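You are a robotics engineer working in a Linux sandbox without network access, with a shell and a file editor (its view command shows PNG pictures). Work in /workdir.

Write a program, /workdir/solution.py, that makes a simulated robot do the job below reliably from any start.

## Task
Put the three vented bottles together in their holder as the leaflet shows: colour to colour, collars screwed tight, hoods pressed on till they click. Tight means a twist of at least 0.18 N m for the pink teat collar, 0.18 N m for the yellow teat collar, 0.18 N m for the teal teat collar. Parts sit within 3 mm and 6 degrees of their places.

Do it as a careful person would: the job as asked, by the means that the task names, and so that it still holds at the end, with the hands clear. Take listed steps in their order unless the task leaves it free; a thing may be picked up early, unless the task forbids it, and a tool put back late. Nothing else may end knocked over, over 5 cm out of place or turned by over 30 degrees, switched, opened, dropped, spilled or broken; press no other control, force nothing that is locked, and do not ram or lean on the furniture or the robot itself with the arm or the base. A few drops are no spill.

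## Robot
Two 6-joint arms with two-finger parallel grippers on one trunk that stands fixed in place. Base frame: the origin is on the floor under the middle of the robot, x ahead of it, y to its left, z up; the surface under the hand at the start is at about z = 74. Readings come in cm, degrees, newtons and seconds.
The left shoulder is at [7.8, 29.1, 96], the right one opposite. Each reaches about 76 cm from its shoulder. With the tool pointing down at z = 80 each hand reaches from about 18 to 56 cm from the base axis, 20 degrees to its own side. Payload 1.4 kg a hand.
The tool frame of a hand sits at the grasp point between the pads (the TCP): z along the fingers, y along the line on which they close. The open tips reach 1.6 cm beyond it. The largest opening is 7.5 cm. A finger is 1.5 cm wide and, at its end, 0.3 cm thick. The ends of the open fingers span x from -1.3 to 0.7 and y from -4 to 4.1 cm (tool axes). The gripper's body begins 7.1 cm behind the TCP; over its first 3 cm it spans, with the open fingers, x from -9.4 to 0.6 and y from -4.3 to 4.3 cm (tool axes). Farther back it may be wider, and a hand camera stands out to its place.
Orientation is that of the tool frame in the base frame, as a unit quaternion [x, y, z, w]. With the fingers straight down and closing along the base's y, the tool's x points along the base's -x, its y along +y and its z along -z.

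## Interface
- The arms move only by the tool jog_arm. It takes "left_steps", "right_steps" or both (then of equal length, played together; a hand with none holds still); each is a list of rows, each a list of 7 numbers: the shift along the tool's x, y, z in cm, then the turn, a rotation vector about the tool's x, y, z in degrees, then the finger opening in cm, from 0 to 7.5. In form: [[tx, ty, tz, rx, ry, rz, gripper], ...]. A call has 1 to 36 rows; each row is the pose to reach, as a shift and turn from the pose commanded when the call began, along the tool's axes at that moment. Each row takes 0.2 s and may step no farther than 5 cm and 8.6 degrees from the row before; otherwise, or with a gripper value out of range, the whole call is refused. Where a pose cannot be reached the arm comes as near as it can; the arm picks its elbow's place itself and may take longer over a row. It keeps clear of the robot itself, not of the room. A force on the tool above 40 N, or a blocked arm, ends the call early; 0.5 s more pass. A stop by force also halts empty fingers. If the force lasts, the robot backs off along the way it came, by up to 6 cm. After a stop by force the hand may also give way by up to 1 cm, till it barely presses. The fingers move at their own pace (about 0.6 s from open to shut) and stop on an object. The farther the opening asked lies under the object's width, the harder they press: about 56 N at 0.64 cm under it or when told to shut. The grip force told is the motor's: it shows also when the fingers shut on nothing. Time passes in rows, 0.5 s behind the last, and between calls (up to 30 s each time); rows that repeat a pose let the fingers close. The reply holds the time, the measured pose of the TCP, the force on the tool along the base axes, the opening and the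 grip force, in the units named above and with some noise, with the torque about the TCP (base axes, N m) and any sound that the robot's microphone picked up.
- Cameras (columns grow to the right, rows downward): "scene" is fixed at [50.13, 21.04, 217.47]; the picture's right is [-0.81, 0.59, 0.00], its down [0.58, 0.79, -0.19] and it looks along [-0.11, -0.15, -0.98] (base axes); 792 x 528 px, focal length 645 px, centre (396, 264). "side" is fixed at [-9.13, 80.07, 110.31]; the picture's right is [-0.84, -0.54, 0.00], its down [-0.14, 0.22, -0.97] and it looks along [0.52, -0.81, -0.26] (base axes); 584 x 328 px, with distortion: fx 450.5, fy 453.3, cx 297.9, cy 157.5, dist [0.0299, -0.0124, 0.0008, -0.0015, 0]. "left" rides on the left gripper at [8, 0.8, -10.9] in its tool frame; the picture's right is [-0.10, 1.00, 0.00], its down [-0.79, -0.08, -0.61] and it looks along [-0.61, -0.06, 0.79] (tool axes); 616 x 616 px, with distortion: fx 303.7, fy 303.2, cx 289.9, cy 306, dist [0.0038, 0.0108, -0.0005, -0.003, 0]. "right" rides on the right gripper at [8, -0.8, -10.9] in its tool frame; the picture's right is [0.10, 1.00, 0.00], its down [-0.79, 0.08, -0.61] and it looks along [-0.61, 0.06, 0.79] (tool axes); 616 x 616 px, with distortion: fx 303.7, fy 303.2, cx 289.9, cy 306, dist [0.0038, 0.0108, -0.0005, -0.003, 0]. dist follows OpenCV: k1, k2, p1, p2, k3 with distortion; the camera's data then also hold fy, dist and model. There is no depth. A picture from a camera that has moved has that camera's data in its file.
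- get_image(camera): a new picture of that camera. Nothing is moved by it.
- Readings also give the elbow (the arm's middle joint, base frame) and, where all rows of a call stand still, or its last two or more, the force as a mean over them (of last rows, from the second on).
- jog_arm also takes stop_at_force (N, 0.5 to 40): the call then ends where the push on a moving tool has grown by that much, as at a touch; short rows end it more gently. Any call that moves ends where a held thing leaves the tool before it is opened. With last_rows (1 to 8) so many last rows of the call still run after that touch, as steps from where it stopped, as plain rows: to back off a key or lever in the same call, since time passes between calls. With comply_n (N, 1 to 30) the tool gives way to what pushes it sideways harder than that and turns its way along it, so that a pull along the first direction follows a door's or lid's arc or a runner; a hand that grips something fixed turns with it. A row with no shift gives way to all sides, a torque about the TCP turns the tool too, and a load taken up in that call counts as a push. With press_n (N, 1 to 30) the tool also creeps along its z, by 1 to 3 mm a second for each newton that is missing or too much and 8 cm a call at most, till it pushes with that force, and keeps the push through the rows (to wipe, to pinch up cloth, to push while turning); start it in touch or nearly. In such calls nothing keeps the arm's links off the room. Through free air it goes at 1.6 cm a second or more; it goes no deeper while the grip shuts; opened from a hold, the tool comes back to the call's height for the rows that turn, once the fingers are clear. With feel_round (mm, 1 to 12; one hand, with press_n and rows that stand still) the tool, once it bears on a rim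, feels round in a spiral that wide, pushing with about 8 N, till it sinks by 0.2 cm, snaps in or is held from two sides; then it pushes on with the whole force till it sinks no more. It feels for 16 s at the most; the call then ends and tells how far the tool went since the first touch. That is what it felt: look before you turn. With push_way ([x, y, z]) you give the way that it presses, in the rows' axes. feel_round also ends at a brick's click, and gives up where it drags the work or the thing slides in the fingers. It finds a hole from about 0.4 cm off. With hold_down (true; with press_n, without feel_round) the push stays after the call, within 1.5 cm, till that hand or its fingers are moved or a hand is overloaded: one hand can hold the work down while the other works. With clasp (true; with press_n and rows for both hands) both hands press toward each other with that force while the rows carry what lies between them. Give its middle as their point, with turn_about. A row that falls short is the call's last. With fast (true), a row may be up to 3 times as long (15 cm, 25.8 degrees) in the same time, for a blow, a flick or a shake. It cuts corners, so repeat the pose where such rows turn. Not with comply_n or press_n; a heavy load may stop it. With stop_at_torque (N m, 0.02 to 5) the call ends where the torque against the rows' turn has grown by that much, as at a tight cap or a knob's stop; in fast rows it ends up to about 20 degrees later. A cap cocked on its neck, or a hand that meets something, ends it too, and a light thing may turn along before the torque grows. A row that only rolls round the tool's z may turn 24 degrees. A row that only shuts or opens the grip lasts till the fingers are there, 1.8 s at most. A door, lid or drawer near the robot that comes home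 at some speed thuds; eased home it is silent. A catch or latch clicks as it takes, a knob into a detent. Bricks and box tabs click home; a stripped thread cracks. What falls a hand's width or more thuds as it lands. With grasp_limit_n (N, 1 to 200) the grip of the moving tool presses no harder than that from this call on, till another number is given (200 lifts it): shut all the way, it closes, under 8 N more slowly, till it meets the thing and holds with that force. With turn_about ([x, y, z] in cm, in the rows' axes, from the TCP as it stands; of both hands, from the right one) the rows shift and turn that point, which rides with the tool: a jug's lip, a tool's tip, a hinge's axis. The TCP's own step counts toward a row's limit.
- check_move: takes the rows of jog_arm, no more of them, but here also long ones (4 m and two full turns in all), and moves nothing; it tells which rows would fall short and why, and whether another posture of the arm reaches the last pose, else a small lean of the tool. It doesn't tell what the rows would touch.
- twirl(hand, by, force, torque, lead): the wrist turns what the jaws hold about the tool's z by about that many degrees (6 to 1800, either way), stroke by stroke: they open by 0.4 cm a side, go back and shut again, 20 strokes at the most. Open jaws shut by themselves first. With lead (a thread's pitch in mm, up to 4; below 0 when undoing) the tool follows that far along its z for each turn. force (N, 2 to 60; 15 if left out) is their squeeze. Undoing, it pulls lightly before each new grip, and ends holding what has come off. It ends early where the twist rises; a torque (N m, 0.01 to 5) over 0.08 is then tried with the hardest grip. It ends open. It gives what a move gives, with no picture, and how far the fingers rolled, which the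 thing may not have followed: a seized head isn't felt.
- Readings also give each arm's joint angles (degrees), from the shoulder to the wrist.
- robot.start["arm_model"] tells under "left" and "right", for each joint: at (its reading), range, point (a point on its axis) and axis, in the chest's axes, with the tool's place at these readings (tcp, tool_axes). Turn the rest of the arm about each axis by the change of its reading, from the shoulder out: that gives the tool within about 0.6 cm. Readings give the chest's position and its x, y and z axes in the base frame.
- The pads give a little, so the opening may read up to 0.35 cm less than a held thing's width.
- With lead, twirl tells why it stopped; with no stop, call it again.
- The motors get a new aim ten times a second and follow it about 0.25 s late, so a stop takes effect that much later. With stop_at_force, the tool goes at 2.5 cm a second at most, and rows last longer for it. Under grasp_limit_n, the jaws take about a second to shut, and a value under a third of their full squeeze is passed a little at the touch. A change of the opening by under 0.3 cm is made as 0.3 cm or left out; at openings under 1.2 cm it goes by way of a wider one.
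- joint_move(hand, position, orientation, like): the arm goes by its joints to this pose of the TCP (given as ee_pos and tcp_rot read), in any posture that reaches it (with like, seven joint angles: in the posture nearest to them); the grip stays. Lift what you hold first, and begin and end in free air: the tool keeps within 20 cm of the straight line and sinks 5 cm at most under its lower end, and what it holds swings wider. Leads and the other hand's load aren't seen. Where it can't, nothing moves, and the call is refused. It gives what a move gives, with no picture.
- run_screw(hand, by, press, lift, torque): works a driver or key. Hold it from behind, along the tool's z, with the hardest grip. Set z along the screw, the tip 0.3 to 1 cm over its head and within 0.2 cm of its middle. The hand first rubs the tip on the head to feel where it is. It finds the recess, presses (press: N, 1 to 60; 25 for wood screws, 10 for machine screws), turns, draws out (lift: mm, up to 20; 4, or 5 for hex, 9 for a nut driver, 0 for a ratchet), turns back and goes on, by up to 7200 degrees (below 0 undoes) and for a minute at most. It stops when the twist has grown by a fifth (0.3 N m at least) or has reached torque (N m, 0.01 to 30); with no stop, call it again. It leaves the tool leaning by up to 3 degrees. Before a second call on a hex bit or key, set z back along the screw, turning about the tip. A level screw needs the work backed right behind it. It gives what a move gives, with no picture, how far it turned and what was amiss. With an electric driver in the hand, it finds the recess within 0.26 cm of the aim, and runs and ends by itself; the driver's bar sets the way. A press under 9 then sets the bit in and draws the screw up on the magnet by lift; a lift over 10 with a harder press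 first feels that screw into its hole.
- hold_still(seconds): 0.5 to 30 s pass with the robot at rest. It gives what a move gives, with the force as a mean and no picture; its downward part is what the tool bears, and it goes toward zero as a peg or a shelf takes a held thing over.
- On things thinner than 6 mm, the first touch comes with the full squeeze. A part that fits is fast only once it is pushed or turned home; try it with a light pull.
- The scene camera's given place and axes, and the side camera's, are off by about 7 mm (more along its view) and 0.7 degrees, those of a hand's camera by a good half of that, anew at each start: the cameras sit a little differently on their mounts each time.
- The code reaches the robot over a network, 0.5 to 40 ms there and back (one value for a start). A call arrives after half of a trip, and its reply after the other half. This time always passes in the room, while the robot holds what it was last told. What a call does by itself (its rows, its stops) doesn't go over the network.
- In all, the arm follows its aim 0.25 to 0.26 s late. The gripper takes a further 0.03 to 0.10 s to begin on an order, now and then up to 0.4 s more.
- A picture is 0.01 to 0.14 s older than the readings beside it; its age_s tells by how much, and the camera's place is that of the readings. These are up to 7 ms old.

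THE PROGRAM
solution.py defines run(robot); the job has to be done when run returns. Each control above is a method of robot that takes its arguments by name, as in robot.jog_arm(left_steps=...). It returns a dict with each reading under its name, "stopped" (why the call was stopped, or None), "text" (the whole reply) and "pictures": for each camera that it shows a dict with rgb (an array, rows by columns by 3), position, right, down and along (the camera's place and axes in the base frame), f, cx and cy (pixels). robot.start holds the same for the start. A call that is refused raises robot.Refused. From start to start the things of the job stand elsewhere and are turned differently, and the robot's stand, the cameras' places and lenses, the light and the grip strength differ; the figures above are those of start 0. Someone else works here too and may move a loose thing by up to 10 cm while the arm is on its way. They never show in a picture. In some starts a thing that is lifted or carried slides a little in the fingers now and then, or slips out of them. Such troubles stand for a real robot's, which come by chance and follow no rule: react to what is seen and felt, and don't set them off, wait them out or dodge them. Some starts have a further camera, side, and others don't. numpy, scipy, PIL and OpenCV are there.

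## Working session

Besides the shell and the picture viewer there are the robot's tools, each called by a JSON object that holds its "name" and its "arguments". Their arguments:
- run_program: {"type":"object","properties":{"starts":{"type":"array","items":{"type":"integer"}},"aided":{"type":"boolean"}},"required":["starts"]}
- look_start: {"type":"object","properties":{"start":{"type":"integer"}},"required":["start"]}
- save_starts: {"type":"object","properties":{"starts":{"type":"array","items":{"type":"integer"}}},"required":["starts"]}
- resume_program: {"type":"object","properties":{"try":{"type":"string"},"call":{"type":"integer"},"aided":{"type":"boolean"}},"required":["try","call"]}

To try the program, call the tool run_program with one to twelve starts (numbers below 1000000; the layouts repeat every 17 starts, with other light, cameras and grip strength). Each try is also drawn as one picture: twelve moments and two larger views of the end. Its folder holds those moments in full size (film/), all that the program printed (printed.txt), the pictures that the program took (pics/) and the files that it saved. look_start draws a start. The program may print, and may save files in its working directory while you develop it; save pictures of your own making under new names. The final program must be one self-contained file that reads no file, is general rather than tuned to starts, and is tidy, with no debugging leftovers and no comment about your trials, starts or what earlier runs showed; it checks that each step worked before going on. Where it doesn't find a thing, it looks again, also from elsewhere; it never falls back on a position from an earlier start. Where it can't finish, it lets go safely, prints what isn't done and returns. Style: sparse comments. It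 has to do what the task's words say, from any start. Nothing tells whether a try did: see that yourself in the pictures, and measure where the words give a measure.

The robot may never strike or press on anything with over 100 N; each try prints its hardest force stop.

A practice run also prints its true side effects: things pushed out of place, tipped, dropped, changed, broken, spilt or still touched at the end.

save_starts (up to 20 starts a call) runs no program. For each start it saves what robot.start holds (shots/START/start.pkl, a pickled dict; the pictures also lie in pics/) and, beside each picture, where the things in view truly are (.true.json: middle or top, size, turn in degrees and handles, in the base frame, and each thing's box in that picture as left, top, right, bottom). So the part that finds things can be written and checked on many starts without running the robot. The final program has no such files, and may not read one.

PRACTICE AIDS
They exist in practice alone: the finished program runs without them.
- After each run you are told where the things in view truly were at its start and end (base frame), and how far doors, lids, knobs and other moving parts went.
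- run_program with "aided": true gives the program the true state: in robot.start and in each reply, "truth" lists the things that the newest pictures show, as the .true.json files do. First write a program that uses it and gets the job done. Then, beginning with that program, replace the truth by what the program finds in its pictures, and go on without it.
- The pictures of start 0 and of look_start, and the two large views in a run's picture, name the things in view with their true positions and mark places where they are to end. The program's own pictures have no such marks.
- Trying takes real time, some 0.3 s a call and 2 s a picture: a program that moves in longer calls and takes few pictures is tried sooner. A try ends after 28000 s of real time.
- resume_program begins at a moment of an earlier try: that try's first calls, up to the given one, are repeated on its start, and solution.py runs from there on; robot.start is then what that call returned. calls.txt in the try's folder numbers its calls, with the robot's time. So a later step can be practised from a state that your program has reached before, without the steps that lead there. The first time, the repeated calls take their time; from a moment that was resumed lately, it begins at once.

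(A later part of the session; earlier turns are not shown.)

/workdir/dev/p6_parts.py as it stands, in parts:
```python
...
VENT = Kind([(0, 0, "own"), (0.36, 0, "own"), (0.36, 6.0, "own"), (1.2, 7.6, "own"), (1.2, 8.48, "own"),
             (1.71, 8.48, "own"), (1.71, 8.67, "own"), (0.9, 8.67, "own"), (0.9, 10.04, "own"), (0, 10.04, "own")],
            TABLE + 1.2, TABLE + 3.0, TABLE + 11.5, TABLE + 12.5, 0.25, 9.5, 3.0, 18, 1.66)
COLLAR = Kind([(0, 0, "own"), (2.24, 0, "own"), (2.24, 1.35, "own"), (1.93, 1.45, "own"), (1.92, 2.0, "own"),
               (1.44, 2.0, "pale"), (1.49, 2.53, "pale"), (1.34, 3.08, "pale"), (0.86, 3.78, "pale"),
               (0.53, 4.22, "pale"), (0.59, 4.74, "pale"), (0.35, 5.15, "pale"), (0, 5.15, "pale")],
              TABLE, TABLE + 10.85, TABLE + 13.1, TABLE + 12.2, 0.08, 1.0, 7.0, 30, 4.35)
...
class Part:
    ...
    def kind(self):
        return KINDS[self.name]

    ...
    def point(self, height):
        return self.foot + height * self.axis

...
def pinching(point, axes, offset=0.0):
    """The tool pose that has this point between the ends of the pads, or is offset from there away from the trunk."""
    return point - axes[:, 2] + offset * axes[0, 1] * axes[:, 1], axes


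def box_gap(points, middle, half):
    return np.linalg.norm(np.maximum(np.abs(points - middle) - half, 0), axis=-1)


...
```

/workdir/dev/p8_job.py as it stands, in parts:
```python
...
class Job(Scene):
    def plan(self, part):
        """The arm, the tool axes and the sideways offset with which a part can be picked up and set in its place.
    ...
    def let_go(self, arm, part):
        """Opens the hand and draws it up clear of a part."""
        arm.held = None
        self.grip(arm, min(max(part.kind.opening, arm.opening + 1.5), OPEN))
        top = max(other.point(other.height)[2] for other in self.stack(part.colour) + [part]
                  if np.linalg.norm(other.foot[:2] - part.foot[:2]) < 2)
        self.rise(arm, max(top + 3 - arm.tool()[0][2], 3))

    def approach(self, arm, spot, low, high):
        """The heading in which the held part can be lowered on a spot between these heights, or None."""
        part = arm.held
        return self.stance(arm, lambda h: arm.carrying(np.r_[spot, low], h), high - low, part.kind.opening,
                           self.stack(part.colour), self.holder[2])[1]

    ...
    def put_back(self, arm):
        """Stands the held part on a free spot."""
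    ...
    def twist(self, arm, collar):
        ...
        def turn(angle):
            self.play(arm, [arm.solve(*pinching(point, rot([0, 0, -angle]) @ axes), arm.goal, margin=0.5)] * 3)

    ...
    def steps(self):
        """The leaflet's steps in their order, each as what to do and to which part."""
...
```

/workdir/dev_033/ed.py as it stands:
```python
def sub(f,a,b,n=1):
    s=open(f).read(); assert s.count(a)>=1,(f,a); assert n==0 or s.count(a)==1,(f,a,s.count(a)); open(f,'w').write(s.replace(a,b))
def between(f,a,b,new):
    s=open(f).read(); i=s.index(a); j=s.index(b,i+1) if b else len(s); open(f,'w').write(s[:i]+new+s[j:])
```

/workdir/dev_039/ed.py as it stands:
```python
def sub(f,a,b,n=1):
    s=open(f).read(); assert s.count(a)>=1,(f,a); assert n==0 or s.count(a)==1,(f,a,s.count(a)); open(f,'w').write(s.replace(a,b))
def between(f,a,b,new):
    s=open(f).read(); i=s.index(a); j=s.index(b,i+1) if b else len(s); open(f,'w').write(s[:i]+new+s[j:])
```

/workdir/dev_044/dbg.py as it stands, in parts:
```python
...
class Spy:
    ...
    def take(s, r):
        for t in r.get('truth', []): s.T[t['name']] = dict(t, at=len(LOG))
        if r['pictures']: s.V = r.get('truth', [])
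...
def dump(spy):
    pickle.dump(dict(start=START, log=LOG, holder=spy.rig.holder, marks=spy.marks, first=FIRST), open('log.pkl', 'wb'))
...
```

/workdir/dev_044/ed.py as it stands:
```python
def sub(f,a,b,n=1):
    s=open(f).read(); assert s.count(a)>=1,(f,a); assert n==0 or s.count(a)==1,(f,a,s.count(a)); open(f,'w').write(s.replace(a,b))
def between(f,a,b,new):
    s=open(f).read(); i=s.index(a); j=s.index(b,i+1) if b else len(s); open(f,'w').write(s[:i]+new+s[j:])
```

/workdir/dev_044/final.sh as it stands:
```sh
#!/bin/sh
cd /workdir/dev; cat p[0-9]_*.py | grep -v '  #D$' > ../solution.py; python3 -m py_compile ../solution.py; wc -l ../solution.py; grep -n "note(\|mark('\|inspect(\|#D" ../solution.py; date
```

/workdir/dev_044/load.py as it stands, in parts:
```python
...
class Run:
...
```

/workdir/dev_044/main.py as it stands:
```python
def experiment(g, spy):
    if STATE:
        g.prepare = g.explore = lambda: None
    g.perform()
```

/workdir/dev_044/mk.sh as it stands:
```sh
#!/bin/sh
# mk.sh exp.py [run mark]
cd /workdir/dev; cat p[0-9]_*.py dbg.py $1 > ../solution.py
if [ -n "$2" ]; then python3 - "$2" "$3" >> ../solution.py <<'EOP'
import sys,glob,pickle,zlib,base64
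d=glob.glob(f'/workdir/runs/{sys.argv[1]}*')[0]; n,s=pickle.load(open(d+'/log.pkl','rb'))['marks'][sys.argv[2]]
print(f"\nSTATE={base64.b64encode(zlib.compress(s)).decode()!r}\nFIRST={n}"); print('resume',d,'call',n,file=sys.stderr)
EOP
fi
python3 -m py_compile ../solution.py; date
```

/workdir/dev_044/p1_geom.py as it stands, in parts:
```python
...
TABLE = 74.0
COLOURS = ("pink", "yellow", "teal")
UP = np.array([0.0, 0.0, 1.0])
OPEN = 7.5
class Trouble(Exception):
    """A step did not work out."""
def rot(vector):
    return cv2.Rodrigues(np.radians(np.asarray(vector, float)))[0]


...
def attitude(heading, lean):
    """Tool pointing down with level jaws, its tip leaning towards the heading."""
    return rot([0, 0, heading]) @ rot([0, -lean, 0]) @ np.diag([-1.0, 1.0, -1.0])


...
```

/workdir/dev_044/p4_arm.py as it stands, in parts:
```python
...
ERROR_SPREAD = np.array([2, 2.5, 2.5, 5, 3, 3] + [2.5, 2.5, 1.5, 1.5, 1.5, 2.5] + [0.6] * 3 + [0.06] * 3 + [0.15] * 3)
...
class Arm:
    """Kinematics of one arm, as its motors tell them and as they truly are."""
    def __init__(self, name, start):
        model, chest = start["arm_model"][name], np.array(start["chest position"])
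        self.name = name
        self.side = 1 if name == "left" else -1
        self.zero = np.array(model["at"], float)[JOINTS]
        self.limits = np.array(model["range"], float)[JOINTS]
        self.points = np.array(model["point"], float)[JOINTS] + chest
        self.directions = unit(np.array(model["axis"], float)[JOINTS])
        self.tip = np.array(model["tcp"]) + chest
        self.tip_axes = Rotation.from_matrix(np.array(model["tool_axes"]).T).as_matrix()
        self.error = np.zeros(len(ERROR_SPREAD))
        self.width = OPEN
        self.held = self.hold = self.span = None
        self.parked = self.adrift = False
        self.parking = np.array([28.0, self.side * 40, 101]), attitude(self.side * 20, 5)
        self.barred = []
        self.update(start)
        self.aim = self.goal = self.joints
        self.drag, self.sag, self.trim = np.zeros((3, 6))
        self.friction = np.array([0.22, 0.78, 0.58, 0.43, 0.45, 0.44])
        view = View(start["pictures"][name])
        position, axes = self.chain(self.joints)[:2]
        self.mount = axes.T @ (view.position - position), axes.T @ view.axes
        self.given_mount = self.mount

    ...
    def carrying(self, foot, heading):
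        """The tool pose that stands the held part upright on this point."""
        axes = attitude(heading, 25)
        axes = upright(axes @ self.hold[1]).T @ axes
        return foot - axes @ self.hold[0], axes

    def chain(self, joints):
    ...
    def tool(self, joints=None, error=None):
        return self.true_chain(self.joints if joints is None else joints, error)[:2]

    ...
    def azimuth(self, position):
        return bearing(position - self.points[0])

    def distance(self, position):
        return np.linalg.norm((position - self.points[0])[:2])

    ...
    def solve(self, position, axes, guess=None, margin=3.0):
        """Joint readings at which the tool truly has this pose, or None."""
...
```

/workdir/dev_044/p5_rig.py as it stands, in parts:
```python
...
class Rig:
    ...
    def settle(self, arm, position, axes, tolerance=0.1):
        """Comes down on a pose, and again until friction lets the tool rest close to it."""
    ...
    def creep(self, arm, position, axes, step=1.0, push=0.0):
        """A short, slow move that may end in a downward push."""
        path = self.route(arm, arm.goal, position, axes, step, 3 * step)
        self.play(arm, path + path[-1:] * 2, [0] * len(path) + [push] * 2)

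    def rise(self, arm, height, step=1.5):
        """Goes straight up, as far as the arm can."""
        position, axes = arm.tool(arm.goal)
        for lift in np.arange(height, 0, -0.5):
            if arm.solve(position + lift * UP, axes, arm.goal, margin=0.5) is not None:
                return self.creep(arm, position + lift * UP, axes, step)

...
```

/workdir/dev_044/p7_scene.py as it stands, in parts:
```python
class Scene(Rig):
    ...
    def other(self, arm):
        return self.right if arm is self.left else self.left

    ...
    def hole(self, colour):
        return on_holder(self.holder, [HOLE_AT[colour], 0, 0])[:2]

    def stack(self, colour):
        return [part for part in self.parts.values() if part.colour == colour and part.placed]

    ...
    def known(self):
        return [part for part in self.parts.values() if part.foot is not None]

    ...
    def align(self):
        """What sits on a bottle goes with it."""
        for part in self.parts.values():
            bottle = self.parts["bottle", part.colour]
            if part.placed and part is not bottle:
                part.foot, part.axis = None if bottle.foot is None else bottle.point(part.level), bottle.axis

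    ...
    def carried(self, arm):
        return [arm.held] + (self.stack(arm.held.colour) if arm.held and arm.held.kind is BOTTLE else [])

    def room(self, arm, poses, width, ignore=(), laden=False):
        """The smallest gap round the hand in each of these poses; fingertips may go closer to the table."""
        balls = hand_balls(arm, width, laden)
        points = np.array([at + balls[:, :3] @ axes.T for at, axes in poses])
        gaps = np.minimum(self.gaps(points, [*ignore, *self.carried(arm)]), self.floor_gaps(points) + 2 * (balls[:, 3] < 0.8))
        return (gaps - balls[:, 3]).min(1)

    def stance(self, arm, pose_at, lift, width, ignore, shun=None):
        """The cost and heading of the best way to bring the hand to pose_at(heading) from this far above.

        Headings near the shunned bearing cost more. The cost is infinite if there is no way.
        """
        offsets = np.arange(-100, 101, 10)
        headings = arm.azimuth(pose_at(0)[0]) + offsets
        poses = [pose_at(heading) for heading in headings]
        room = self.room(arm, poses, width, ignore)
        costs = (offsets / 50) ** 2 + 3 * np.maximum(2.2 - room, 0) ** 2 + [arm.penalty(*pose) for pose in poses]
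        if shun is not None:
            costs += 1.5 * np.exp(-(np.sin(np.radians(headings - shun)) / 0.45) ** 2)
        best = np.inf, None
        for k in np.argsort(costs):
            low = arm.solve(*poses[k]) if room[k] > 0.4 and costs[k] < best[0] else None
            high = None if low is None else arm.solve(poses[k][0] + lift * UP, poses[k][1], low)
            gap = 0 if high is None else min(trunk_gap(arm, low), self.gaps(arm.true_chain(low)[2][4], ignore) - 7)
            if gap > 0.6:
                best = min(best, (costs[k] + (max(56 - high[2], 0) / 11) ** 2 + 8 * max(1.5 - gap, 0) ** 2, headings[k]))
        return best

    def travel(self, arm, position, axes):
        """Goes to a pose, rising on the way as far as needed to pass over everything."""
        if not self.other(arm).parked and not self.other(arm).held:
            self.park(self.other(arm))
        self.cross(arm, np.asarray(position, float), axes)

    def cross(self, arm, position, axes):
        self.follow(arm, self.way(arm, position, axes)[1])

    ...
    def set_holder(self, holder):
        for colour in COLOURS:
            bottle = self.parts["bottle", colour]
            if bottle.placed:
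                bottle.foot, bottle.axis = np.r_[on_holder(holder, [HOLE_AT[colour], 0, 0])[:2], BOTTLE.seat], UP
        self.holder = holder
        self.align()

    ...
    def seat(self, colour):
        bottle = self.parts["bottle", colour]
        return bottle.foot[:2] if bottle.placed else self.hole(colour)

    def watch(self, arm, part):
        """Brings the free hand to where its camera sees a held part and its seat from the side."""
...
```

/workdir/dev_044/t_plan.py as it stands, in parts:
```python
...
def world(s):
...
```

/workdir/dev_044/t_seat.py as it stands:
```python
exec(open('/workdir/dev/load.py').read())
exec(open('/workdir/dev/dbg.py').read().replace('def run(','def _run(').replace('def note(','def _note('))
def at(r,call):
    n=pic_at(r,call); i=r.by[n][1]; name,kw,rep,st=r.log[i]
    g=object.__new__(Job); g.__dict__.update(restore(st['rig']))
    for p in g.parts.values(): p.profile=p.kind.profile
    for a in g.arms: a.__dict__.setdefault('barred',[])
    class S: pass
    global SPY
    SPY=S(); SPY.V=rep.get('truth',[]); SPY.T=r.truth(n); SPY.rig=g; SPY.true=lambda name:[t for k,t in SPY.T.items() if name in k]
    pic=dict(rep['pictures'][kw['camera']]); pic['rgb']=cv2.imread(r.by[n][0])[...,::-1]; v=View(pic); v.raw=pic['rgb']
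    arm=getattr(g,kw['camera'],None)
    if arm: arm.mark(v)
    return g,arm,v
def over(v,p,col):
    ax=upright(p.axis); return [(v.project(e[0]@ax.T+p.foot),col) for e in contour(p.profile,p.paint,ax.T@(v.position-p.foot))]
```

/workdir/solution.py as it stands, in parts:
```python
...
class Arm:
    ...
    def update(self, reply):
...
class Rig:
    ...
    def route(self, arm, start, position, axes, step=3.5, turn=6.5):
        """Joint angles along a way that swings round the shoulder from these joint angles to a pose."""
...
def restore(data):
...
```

```bash
cd /workdir/dev; cat > t_rand.py <<'E'
__name__='x'
exec(open('/workdir/dev/t_plan.py').read())
import multiprocessing as mp
cv2.setNumThreads(1)
W=[world(s) for s in range(17)]
keys=[k for k in W[0].parts if k[0]!='vent']
P={k:np.array([w.parts[k].foot[:2] for w in W if w.parts[k].foot is not None]) for k in keys}
H=np.array([w.holder for w in W]); S=np.array([np.mean(w.stand,0) for w in W if len(w.stand)==3])
def box(a,m): return a.min(0)-m,a.max(0)+m
def sample(seed):
    rs=np.random.RandomState(seed); g=world(seed%17)
    while True:
        g.holder=rs.uniform(*box(H,[.5,.5,2])); c=rs.uniform(*box(S,.5)); yaw=rs.uniform(-120,-60)
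        g.stand=[c+k*5.5*rot([0,0,yaw])[:2,0] for k in (-1,0,1)]
        for p in g.parts.values(): p.foot=None
        for col,s in zip(COLOURS,g.stand): g.parts['vent',col].foot=np.r_[s,VENT.rest]
        if min(box_gap((np.r_[s,0]-np.r_[g.holder[:2],0])@rot([0,0,g.holder[2]]),0,[12,4,1]) for s in g.stand)<8: continue
        for k in keys:
            for _ in range(200):
                f=np.r_[rs.uniform(*box(P[k],.4)),TABLE]
                if (all(np.linalg.norm((f-p.foot)[:2])>(9 if p.name=='vent' else 7.4) for p in g.known())
                    and box_gap((f-np.r_[g.holder[:2],TABLE])@rot([0,0,g.holder[2]]),0,[12,4,1])>5): break
            else: break
            g.parts[k].foot=f
        else:
            for arm in g.arms: arm.error=rs.normal(0,0.5,21)*ERROR_SPREAD*np.r_[np.ones(6),0.5,0.5,0.3,np.ones(12)]
            return g
def one(seed):
    global note
    g=sample(seed); out=[]; g.passable=lambda *a:True
    def note(*a):
        if 'plan' in a[0] and a[3][0]>14: out.append(f"{a[1].name[0]}{a[1].colour[0]} {a[1].foot[:2]}:{a[2][0]} c{a[3][0]:.0f} l{a[3][2]:.0f}")
    for step,p in g.steps():
        if step==g.install:
            try: g.plan(p)
            except Trouble as e: out.append(f'FAIL {p} {p.foot[:2]} hole {g.hole(p.colour)} near {sorted((round(float(np.linalg.norm((q.foot-p.foot)[:2])),1),q.name) for q in g.known() if q is not p)[:2]}')
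            p.placed=True; g.set_holder(g.holder)
    return seed,out
print({k:np.round(box(P[k],0)).tolist() for k in keys},box(H,0),box(S,0))
print('min dist',sorted(round(float(min(np.linalg.norm((p.foot-q.foot)[:2]) for p in w.known() for q in w.known() if p is not q and p.name!='vent')),1) for w in W))
E
cat > t_a.py <<'E'
exec(open('/workdir/dev/t_rand.py').read())
import __main__; one.__module__='__main__'
with mp.get_context('fork').Pool(2) as Q:
    for s,o in Q.imap(one,range(100)):
        if o: print(s,*o,sep=' | ',flush=True)
E
time timeout 570 python3 t_a.py
```

```text
{('bottle', 'pink'): [[36.0, 20.0], [43.0, 38.0]], ('bottle', 'yellow'): [[23.0, 20.0], [40.0, 30.0]], ('bottle', 'teal'): [[25.0, 25.0], [37.0, 41.0]], ('collar', 'pink'): [[23.0, -38.0], [42.0, -26.0]], ('collar', 'yellow'): [[24.0, -17.0], [36.0, -10.0]], ('collar', 'teal'): [[22.0, -27.0], [38.0, -15.0]], ('hood', 'pink'): [[39.0, -19.0], [55.0, -10.0]], ('hood', 'yellow'): [[32.0, -36.0], [55.0, -25.0]], ('hood', 'teal'): [[41.0, -28.0], [61.0, -14.0]]} (array([  36.6,   -0.3, -118. ]), array([ 46. ,   6.3, -60. ])) (array([47.57, 26.17]), array([60.6 , 37.47]))
min dist [7.0, 7.0, 7.7, 7.8, 7.8, 7.9, 7.9, 8.2, 8.4, 8.6, 8.6, 8.7, 8.7, 9.3, 9.5, 9.5, 10.0]
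12 | cp [ 22.25 -31.66]:r c21 l-20
94 | cp [ 22.76 -31.61]:r c19 l-20
real	1m44.649s
user	3m23.585s
sys	0m0.977s
```

```bash
cd /workdir/dev; cat > t_a.py <<'E'
exec(open('/workdir/dev/t_rand.py').read())
H=np.array([[35.5,-1.5,-120],[47.5,7.5,-58]])
def two(seed):
    global note
    g=sample(seed); out=[]; g.passable=lambda *a:True
    def note(*a):
        if 'screw' in a[0] and a[3]<55: out.append(f'span{a[3]}')
    def play(arm,goals,pushes=0.0):
        arm.parked=False; arm.goal=arm.aim=arm.joints=goals[-1]
        if arm.held:
            p,R=arm.tool(); arm.held.foot,arm.held.axis=p+R@arm.hold[0],R@arm.hold[1]; g.align()
    def grip(arm,w,f=200): arm.width=w; arm.opening=w or 4.35
    g.play=play; g.grip=grip; g.look=lambda a:None; g.see_seat=lambda v,c:g.seat(c); g.check=lambda *a:None
    for a in g.arms: a.learn=lambda s:None
    def tighten(arm,collar):
        bottle, helper = arm.held, g.other(arm)
        g.rise(arm, 5, 1.0)
        foot = np.array([31, arm.side * 8, 91.5]) + (arm.tool()[0] - arm.chain(arm.joints)[0]) * [1, 1, 0]
        g.travel(arm, *arm.carrying(foot, arm.azimuth(foot) + 20))
        axes = attitude(helper.azimuth(foot), 80); helper.width = OPEN
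        g.cross(helper, *pinching(bottle.point(2) - 7 * axes[:, 2], axes)); g.creep(helper, *pinching(bottle.point(2), axes))
        p,R=arm.tool()
        if arm.solve(*pinching(p+R[:,2],rot([0,0,-70])@R),arm.goal,margin=.5) is None: out.append('twist70')
        g.creep(helper, *pinching(bottle.point(2) - 7 * axes[:, 2], axes)); place(arm)
    def place(arm):
        p=arm.held; seat,high=g.seat(p.colour),p.kind.rim+2.5
        h=g.approach(arm,seat,p.kind.seat,high)
        if h is None: raise Trouble('approach')
        g.travel(arm,*arm.carrying(np.r_[seat,high],h))
        if g.other(arm).parked: g.watch(arm,p)
        g.settle(arm,*arm.carrying(np.r_[seat,p.kind.poise],h)); g.creep(arm,*arm.carrying(np.r_[seat,p.kind.seat],h))
        g.let_go(arm,p); p.placed=True; g.set_holder(g.holder)
    g.tighten=tighten
    for a in g.arms: play(a,[a.solve(*a.parking)]); a.parked=True
    for step,p in g.steps():
        try:
            if step==g.install:
                arm,axes,off_=g.plan(p)
                if axes[2,0]<0 and 0: pass
                arm.width=p.kind.opening
                g.travel(arm,*pinching(p.point(p.height+2.2),axes,off_)); g.creep(arm,*pinching(p.point(p.kind.pinch),axes)); arm.opening=p.kind.width; arm.take(p,p.foot,UP); p.home=p.foot
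                g.rise(arm,9.8 if p.kind is VENT else 4)
                if arm.hold[1][0]>0:
                    g.put_back(arm); p.foot[2]=TABLE; arm,axes,off_=g.plan(p); g.travel(arm,*pinching(p.point(p.kind.pinch),axes)); arm.opening=p.kind.width; arm.take(p,p.foot,UP)
                place(arm)
            else:
                try: step(p)
                except Trouble as e:
                    if 'clicked' not in str(e): raise
        except Trouble as e:
            out.append(f'FAIL {step.__name__} {p}: {e} hole {g.hole(p.colour)}')
            for a in g.arms: a.held=None; play(a,[a.solve(*a.parking)]); a.parked=True
            p.placed=True; g.parts['bottle',p.colour].placed=True; g.set_holder(g.holder)
    return seed,g.holder,out
def depth(*a): return ''
two.__module__='__main__'
with mp.get_context('fork').Pool(2) as Q:
    for s,h,o in Q.imap(two,range(100,160)):
        if o: print(s,h,*o,sep=' | ',flush=True)
print('end',s)
E
time timeout 570 python3 t_a.py | tail -n +3
```

```text
103 | [  40.62   -0.26 -110.72] | FAIL screw teal collar: approach hole [37.79 -7.74]
104 | [ 36.92   0.28 -68.71] | FAIL screw pink collar: approach hole [34.02  7.74]
105 | [ 36.09   1.34 -65.28] | FAIL screw pink collar: approach hole [32.74  8.6 ]
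112 | [ 39.88   4.4  -59.3 ] | FAIL screw pink collar: approach hole [35.79 11.28]
114 | [ 36.97   6.69 -60.89] | FAIL screw pink collar: approach hole [33.08 13.68]
116 | [ 39.88   1.49 -60.71] | FAIL screw pink collar: approach hole [35.96  8.46]
121 | [  36.45    0.11 -106.62] | FAIL screw teal collar: approach hole [34.16 -7.56]
124 | [ 36.38   5.45 -84.23] | FAIL screw yellow collar: approach hole [36.38  5.45]
126 | [  36.37   -0.72 -116.23] | FAIL screw teal collar: approach hole [32.83 -7.89]
133 | [  40.45   -0.7  -114.77] | FAIL screw teal collar: approach hole [37.1  -7.97]
136 | [  36.99   -0.52 -107.91] | FAIL screw teal collar: approach hole [34.53 -8.13]
144 | [ 36.21   6.91 -90.54] | FAIL screw yellow collar: approach hole [36.21  6.91]
149 | [ 46.46   7.8  -64.94] | span25
152 | [ 35.94   1.3  -70.76] | FAIL screw pink collar: approach hole [33.31  8.85] | FAIL screw yellow collar: approach hole [35.94  1.3 ]
153 | [ 36.92   3.29 -89.42] | FAIL screw teal collar: approach hole [37.   -4.71]
155 | [  38.12    2.81 -112.6 ] | FAIL screw teal collar: approach hole [35.05 -4.58]multiprocessing.pool.RemoteTraceback: 
"""
Traceback (most recent call last):
  File "/workdir/dev/t_a.py", line 41, in two
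    g.travel(arm,*pinching(p.point(p.height+2.2),axes,off_)); g.creep(arm,*pinching(p.point(p.kind.pinch),axes)); arm.opening=p.kind.width; arm.take(p,p.foot,UP); p.home=p.foot
    ~~~~~~~~^^^^^^^^^^^^^^^^^^^^^^^^^^^^^^^^^^^^^^^^^^^^^^^^
  File "/workdir/dev/p7_scene.py", line 104, in travel
    self.cross(arm, np.asarray(position, float), axes)
    ~~~~~~~~~~^^^^^^^^^^^^^^^^^^^^^^^^^^^^^^^^^^^^^^^^
  File "/workdir/dev/p7_scene.py", line 107, in cross
    self.follow(arm, self.way(arm, position, axes)[1])
                     ~~~~~~~~^^^^^^^^^^^^^^^^^^^^^
  File "/workdir/dev/p7_scene.py", line 126, in way
    [arms_gap(arm, joints, other, other.joints) - 2.2 for joints in path])
     ~~~~~~~~^^^^^^^^^^^^^^^^^^^^^^^^^^^^^^^^^^
  File "/workdir/dev/p6_parts.py", line 273, in arms_gap
    first, second = arm_balls(arm, chain(arm, joints))[:, None], arm_balls(other, chain(other, other_joints))
                                                                                  ~~~~~^^^^^^^^^^^^^^^^^^^^^
  File "/workdir/dev/p4_arm.py", line 93, in chain
    for point, direction, angle in zip(self.points, self.directions, joints - self.zero):
                                                                     ~~~~~~~^~~~~~~~~~~
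TypeError: unsupported operand type(s) for -: 'NoneType' and 'float'
"""

The above exception was the direct cause of the following exception:

Traceback (most recent call last):
  File "/workdir/dev/t_a.py", line 58, in <module>
    for s,h,o in Q.imap(two,range(100,160)):
                 ~~~~~~^^^^^^^^^^^^^^^^^^^^
TypeError: unsupported operand type(s) for -: 'NoneType' and 'float'

real	4m17.036s
user	8m26.258s
sys	0m1.011s
```

```bash
cd /workdir/dev; cat > t_e.py <<'E'
from ed import *
sub('p7_scene.py','''        offsets = np.arange(-100, 101, 10)
''','''        offsets, ignore = np.arange(-100, 101, 10), [*ignore, *self.carried(arm)]
''')
E
python3 t_e.py; cp t_a.py t_dry.py
cat > t_b.py <<'E'
exec(open('/workdir/dev/load.py').read())
M=[];E=[]
for k in ('024','032','033','037','039','043','045'):
  for f in glob.glob(f'/workdir/runs/{k}_*/log.pkl'):
    L=pickle.load(open(f,'rb'))
    if not L['start']: continue
    for n in ('left','right'):
        a=Arm(n,L['start']); a.error=L['log'][-1][3][n]['error']; E.append(a.error)
        j=a.solve(*a.parking,margin=-50); M.append(np.minimum(j-a.limits[:,0],a.limits[:,1]-j))
M=np.array(M);E=np.array(E); print(len(M),a.limits.T,j); print(np.percentile(M,[0,5,50],axis=0)); print(E.std(0)/ERROR_SPREAD, E.mean(0))
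pickle.dump(E,open('errors.pkl','wb'))
E
python3 t_b.py
```

```text
168 [[-148.  -88.    2.  -88.    2. -118.]
 [ 173.  118.  175.   88.  178.  118.]] [-24.69  -0.03  96.67  74.69  91.51  -5.05]
[[115.22  78.18  68.67   3.7   84.52 103.06]
 [119.45  81.7   71.7    6.53  85.61 109.19]
 [124.03  86.36  76.02  10.25  87.08 114.39]]
[0.23 0.17 0.26 0.47 0.39 0.83 0.55 0.39 0.21 0.32 0.27 0.24 0.21 0.22 0.2  0.63 0.35 0.11 0.5  0.6  0.16] [-0.08 -0.    0.65 -0.16 -0.3  -0.08  0.22 -0.21  0.12 -0.29 -0.32 -0.03  0.1  -0.32  0.37  0.06  0.01 -0.01 -0.02  0.06 -0.02]
```

```bash
cd /workdir/dev; cat > t_e.py <<'E'
from ed import *
sub('p4_arm.py','attitude(self.side * 20, 5)','attitude(self.side * 20, 10)')
sub('t_rand.py','''            for arm in g.arms: arm.error=rs.normal(0,0.5,21)*ERROR_SPREAD*np.r_[np.ones(6),0.5,0.5,0.3,np.ones(12)]
''','''            ER=pickle.load(open('/workdir/dev/errors.pkl','rb')); k=2*rs.randint(len(ER)//2); g.left.error,g.right.error=1.15*ER[k],1.15*ER[k+1]
''')
sub('t_dry.py','range(100,160)','range(*map(int,sys.argv[1:3]))')
sub('t_dry.py',"""        if 'screw' in a[0] and a[3]<55: out.append(f'span{a[3]}')
""","""        if 'screw' in a[0] and a[3]<55: out.append(f'span{a[3]}')
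        if 'way' in a[0] and a[3]=='cramped' and 'watch' not in [f.name for f in traceback.extract_stack()] and min(a[4])>4: out.append(f'cramped {p} {a[1]} {a[2]} {min(a[4])}')
""")
sub('t_dry.py','def two(seed):','import traceback\ndef two(seed):')
E
python3 t_e.py; time timeout 575 python3 t_dry.py 100 215 > dry.txt; tail -n +3 dry.txt | cut -c1-260
```

```text
165 | [ 45.74   4.16 -61.95] | span25
183 | [ 45.7    6.93 -63.36] | span25
194 | [ 47.58   5.19 -84.2 ] | span40
200 | [ 47.32   0.27 -82.77] | span25
205 | [ 47.48   3.61 -56.64] | span25
end 214
real	8m37.785s
user	16m53.901s
sys	0m1.296s
```

```bash
cd /workdir/dev; grep -h "   screw " /workdir/runs/0{32,33,37,39,43,45}_*/notes.txt | awk '{k=$4" "$5; n[k]++; if($6>m[k])m[k]=$6} END{for(k in n)print k,n[k],m[k]}' | sort; cat > t_a.py <<'E'
exec(open('/workdir/dev/t_rand.py').read())
H=np.array([[35.5,-1.5,-120],[47.5,7.5,-58]])
for seed in (165,183,194,200,205):
    g=sample(seed)
    for p in g.parts.values(): p.placed=p.name!='hood'
    g.set_holder(g.holder)
    for c in COLOURS:
        point=np.r_[g.hole(c),COLLAR.seat+.55]; arm=min(g.arms,key=lambda a:a.distance(point)); az=arm.azimuth(point)
        if arm.distance(point)<46: continue
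        o=[]
        for lean, span in ((25, 55), (30, 55), (30, 40), (35, 40), (35, 25),(25,25),(20,40)):
            poses = [pinching(point, attitude(az + offset, lean)) for offset in np.linspace(-span, span, 9)]
            ends = [arm.solve(*poses[k]) for k in (0, -1)] + [arm.solve(poses[-1][0] + 7.5 * UP, poses[-1][1])]
            o.append(f"{lean}/{span}:{[None if e is None else round(e[2]) for e in ends]} {g.room(arm, poses, 6.5, g.stack(c)).min():.1f}")
        print(seed,c,round(arm.distance(point),1),*o)
E
python3 t_a.py | tail -n +3
```

```text
20 70 198 50.61
25 55 8 53.3
25 70 7 50.09
165 yellow 47.4 25/55:[78, 77, 63] 0.6 30/55:[83, 82, 69] 0.4 30/40:[90, 89, 77] 0.4 35/40:[96, 94, 83] 0.0 35/25:[101, 100, 89] 0.0 25/25:[87, 87, 74] 0.7 20/40:[77, 76, 62] 0.7
165 teal 51.2 25/55:[53, 53, None] 0.5 30/55:[60, 60, 41] 0.4 30/40:[70, 70, 55] 0.4 35/40:[77, 77, 64] 0.0 35/25:[84, 84, 72] 0.3 25/25:[66, 66, 50] 0.5 20/40:[51, 51, None] 0.7
183 teal 52.5 25/55:[47, 48, None] 0.6 30/55:[55, 56, 34] 0.4 30/40:[65, 66, 50] 0.4 35/40:[73, 74, 60] 0.1 35/25:[80, 80, 69] 0.5 25/25:[62, 62, 44] 0.6 20/40:[45, 45, None] 0.7
194 yellow 48.4 25/55:[71, 72, 57] 0.5 30/55:[76, 77, 64] 0.4 30/40:[84, 85, 72] 0.4 35/40:[90, 91, 79] 0.0 35/25:[96, 96, 85] 0.0 25/25:[81, 82, 69] 0.5 20/40:[70, 71, 55] 0.7
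194 teal 50.4 25/55:[48, 47, None] 0.6 30/55:[56, 55, 33] 0.4 30/40:[65, 65, 49] 0.7 35/40:[73, 73, 60] 0.7 35/25:[80, 80, 68] 1.1 25/25:[62, 62, 44] 1.0 20/40:[45, 45, None] 0.7
200 yellow 50.9 25/55:[48, 51, None] 0.6 30/55:[55, 59, 40] 0.4 30/40:[66, 68, 53] 0.4 35/40:[73, 76, 64] 0.0 35/25:[81, 82, 71] 0.0 25/25:[63, 64, 48] 0.5 20/40:[46, 48, None] 0.7
200 teal 47.9 25/55:[78, 79, 65] 0.6 30/55:[82, 84, 71] 0.4 30/40:[89, 91, 79] 0.5 35/40:[95, 97, 85] 0.4 35/25:[101, 102, 91] 0.9 25/25:[87, 88, 75] 1.0 20/40:[77, 78, 63] 0.7
205 yellow 49.2 25/55:[60, 59, 38] 0.5 30/55:[67, 65, 48] 0.4 30/40:[75, 73, 59] 0.4 35/40:[82, 80, 68] 0.0 35/25:[88, 87, 75] 0.0 25/25:[71, 71, 56] 0.8 20/40:[58, 57, 35] 0.7
205 teal 53.2 25/55:[47, 44, None] 0.6 30/55:[55, 53, 27] 0.4 30/40:[65, 64, 47] 0.4 35/40:[73, 72, 58] 0.0 35/25:[80, 79, 67] 0.1 25/25:[61, 60, 41] 0.5 20/40:[43, 42, None] 0.7
```

```bash
cd /workdir/dev; cat > t_e.py <<'E'
from ed import *
between('p8_job.py','''        azimuth = arm.azimuth(point)
        for lean, span in''','''        first, last = azimuth + span''','''        azimuth, options = arm.azimuth(point), []
        for lean, span in itertools.product((20, 25, 30, 35), (70, 55, 40, 25)):
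            poses = [pinching(point, attitude(azimuth + offset, lean)) for offset in np.linspace(-span, span, 9)]
            ends = [arm.solve(*poses[k]) for k in (0, -1)] + [arm.solve(poses[-1][0] + 7.5 * UP, poses[-1][1])]
            if all(joints is not None for joints in ends) and min(ends[0][2], ends[1][2]) > 45:
                room = self.room(arm, poses, 6.5, self.stack(collar.colour)).min()
                options.append(((lean - span) / 40 + 10 * max(0.55 - room, 0), lean, span))
        if not options:
            raise Trouble(f"no hand can turn the {collar}")
        _, lean, span = min(options)
''')
E
python3 t_e.py; sed -n '/def screw/,/self.travel/p' p8_job.py; for s in 165 183 200; do python3 t_dry.py $s $((s+1)) | tail -n +3; done; ./mk.sh main.py
```

```text
    def screw(self, collar):
        """Runs a collar down its thread in the holder, then tightens it with the other hand on the bottle."""
        point = np.r_[self.hole(collar.colour), COLLAR.seat + 0.55]
        arm = min(self.arms, key=lambda arm: arm.distance(point))
        azimuth, options = arm.azimuth(point), []
        for lean, span in itertools.product((20, 25, 30, 35), (70, 55, 40, 25)):
            poses = [pinching(point, attitude(azimuth + offset, lean)) for offset in np.linspace(-span, span, 9)]
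            ends = [arm.solve(*poses[k]) for k in (0, -1)] + [arm.solve(poses[-1][0] + 7.5 * UP, poses[-1][1])]
            if all(joints is not None for joints in ends) and min(ends[0][2], ends[1][2]) > 45:
                room = self.room(arm, poses, 6.5, self.stack(collar.colour)).min()
                options.append(((lean - span) / 40 + 10 * max(0.55 - room, 0), lean, span))
        if not options:
            raise Trouble(f"no hand can turn the {collar}")
        _, lean, span = min(options)
        first, last = azimuth + span, azimuth - span
        note('   screw', arm.name, lean, span, arm.distance(point))  #D
        arm.width = 6.5
        self.travel(arm, *pinching(point + 6.8 * UP, attitude(first, lean)))
165 | [ 45.74   4.16 -61.95] | span40
end 165
183 | [ 45.7    6.93 -63.36] | span40
end 183
200 | [ 47.32   0.27 -82.77] | span40
end 200
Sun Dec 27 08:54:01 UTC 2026
```

```bash
cd /workdir/dev; cat > t_e.py <<'E'
from ed import *
sub('p8_job.py','''self.play(arm, [arm.solve(*pinching(point, rot([0, 0, -angle]) @ axes), arm.goal, margin=0.5)] * 3)''','''self.play(arm, self.route(arm, arm.goal, *pinching(point, rot([0, 0, -angle]) @ axes))[-1:] * 3)''')
E
python3 t_e.py; cat > t_b.py <<'E'
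exec(open('/workdir/dev/t_seat.py').read())
import re
worst=0
for d in sorted(glob.glob('/workdir/runs/045_*')):
    r=Run(d)
    for tag,(n,s) in r.L['marks'].items():
        if tag.startswith('both'):
            g=object.__new__(Job); g.__dict__.update(restore(s)); arm=next(a for a in g.arms if a.held); p,R=arm.tool(arm.goal); last=arm.goal
            for a in np.arange(2.5,73,5):
                pose=pinching(p+R[:,2],rot([0,0,-a])@R); old=arm.solve(*pose,last,margin=.5); new=g.route(arm,last,*pose)[-1]; worst=max(worst,np.abs(old-new).max()); last=old
print('largest joint difference',worst)
E
python3 t_b.py; ./final.sh; cp ../solution.py ../final_c.py; python3 -m pyflakes ../solution.py 2>&1 | head
```

```text
largest joint difference 0.008940027141647988
1766 ../solution.py
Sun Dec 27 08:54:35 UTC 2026
python3.13: No module named pyflakes
```

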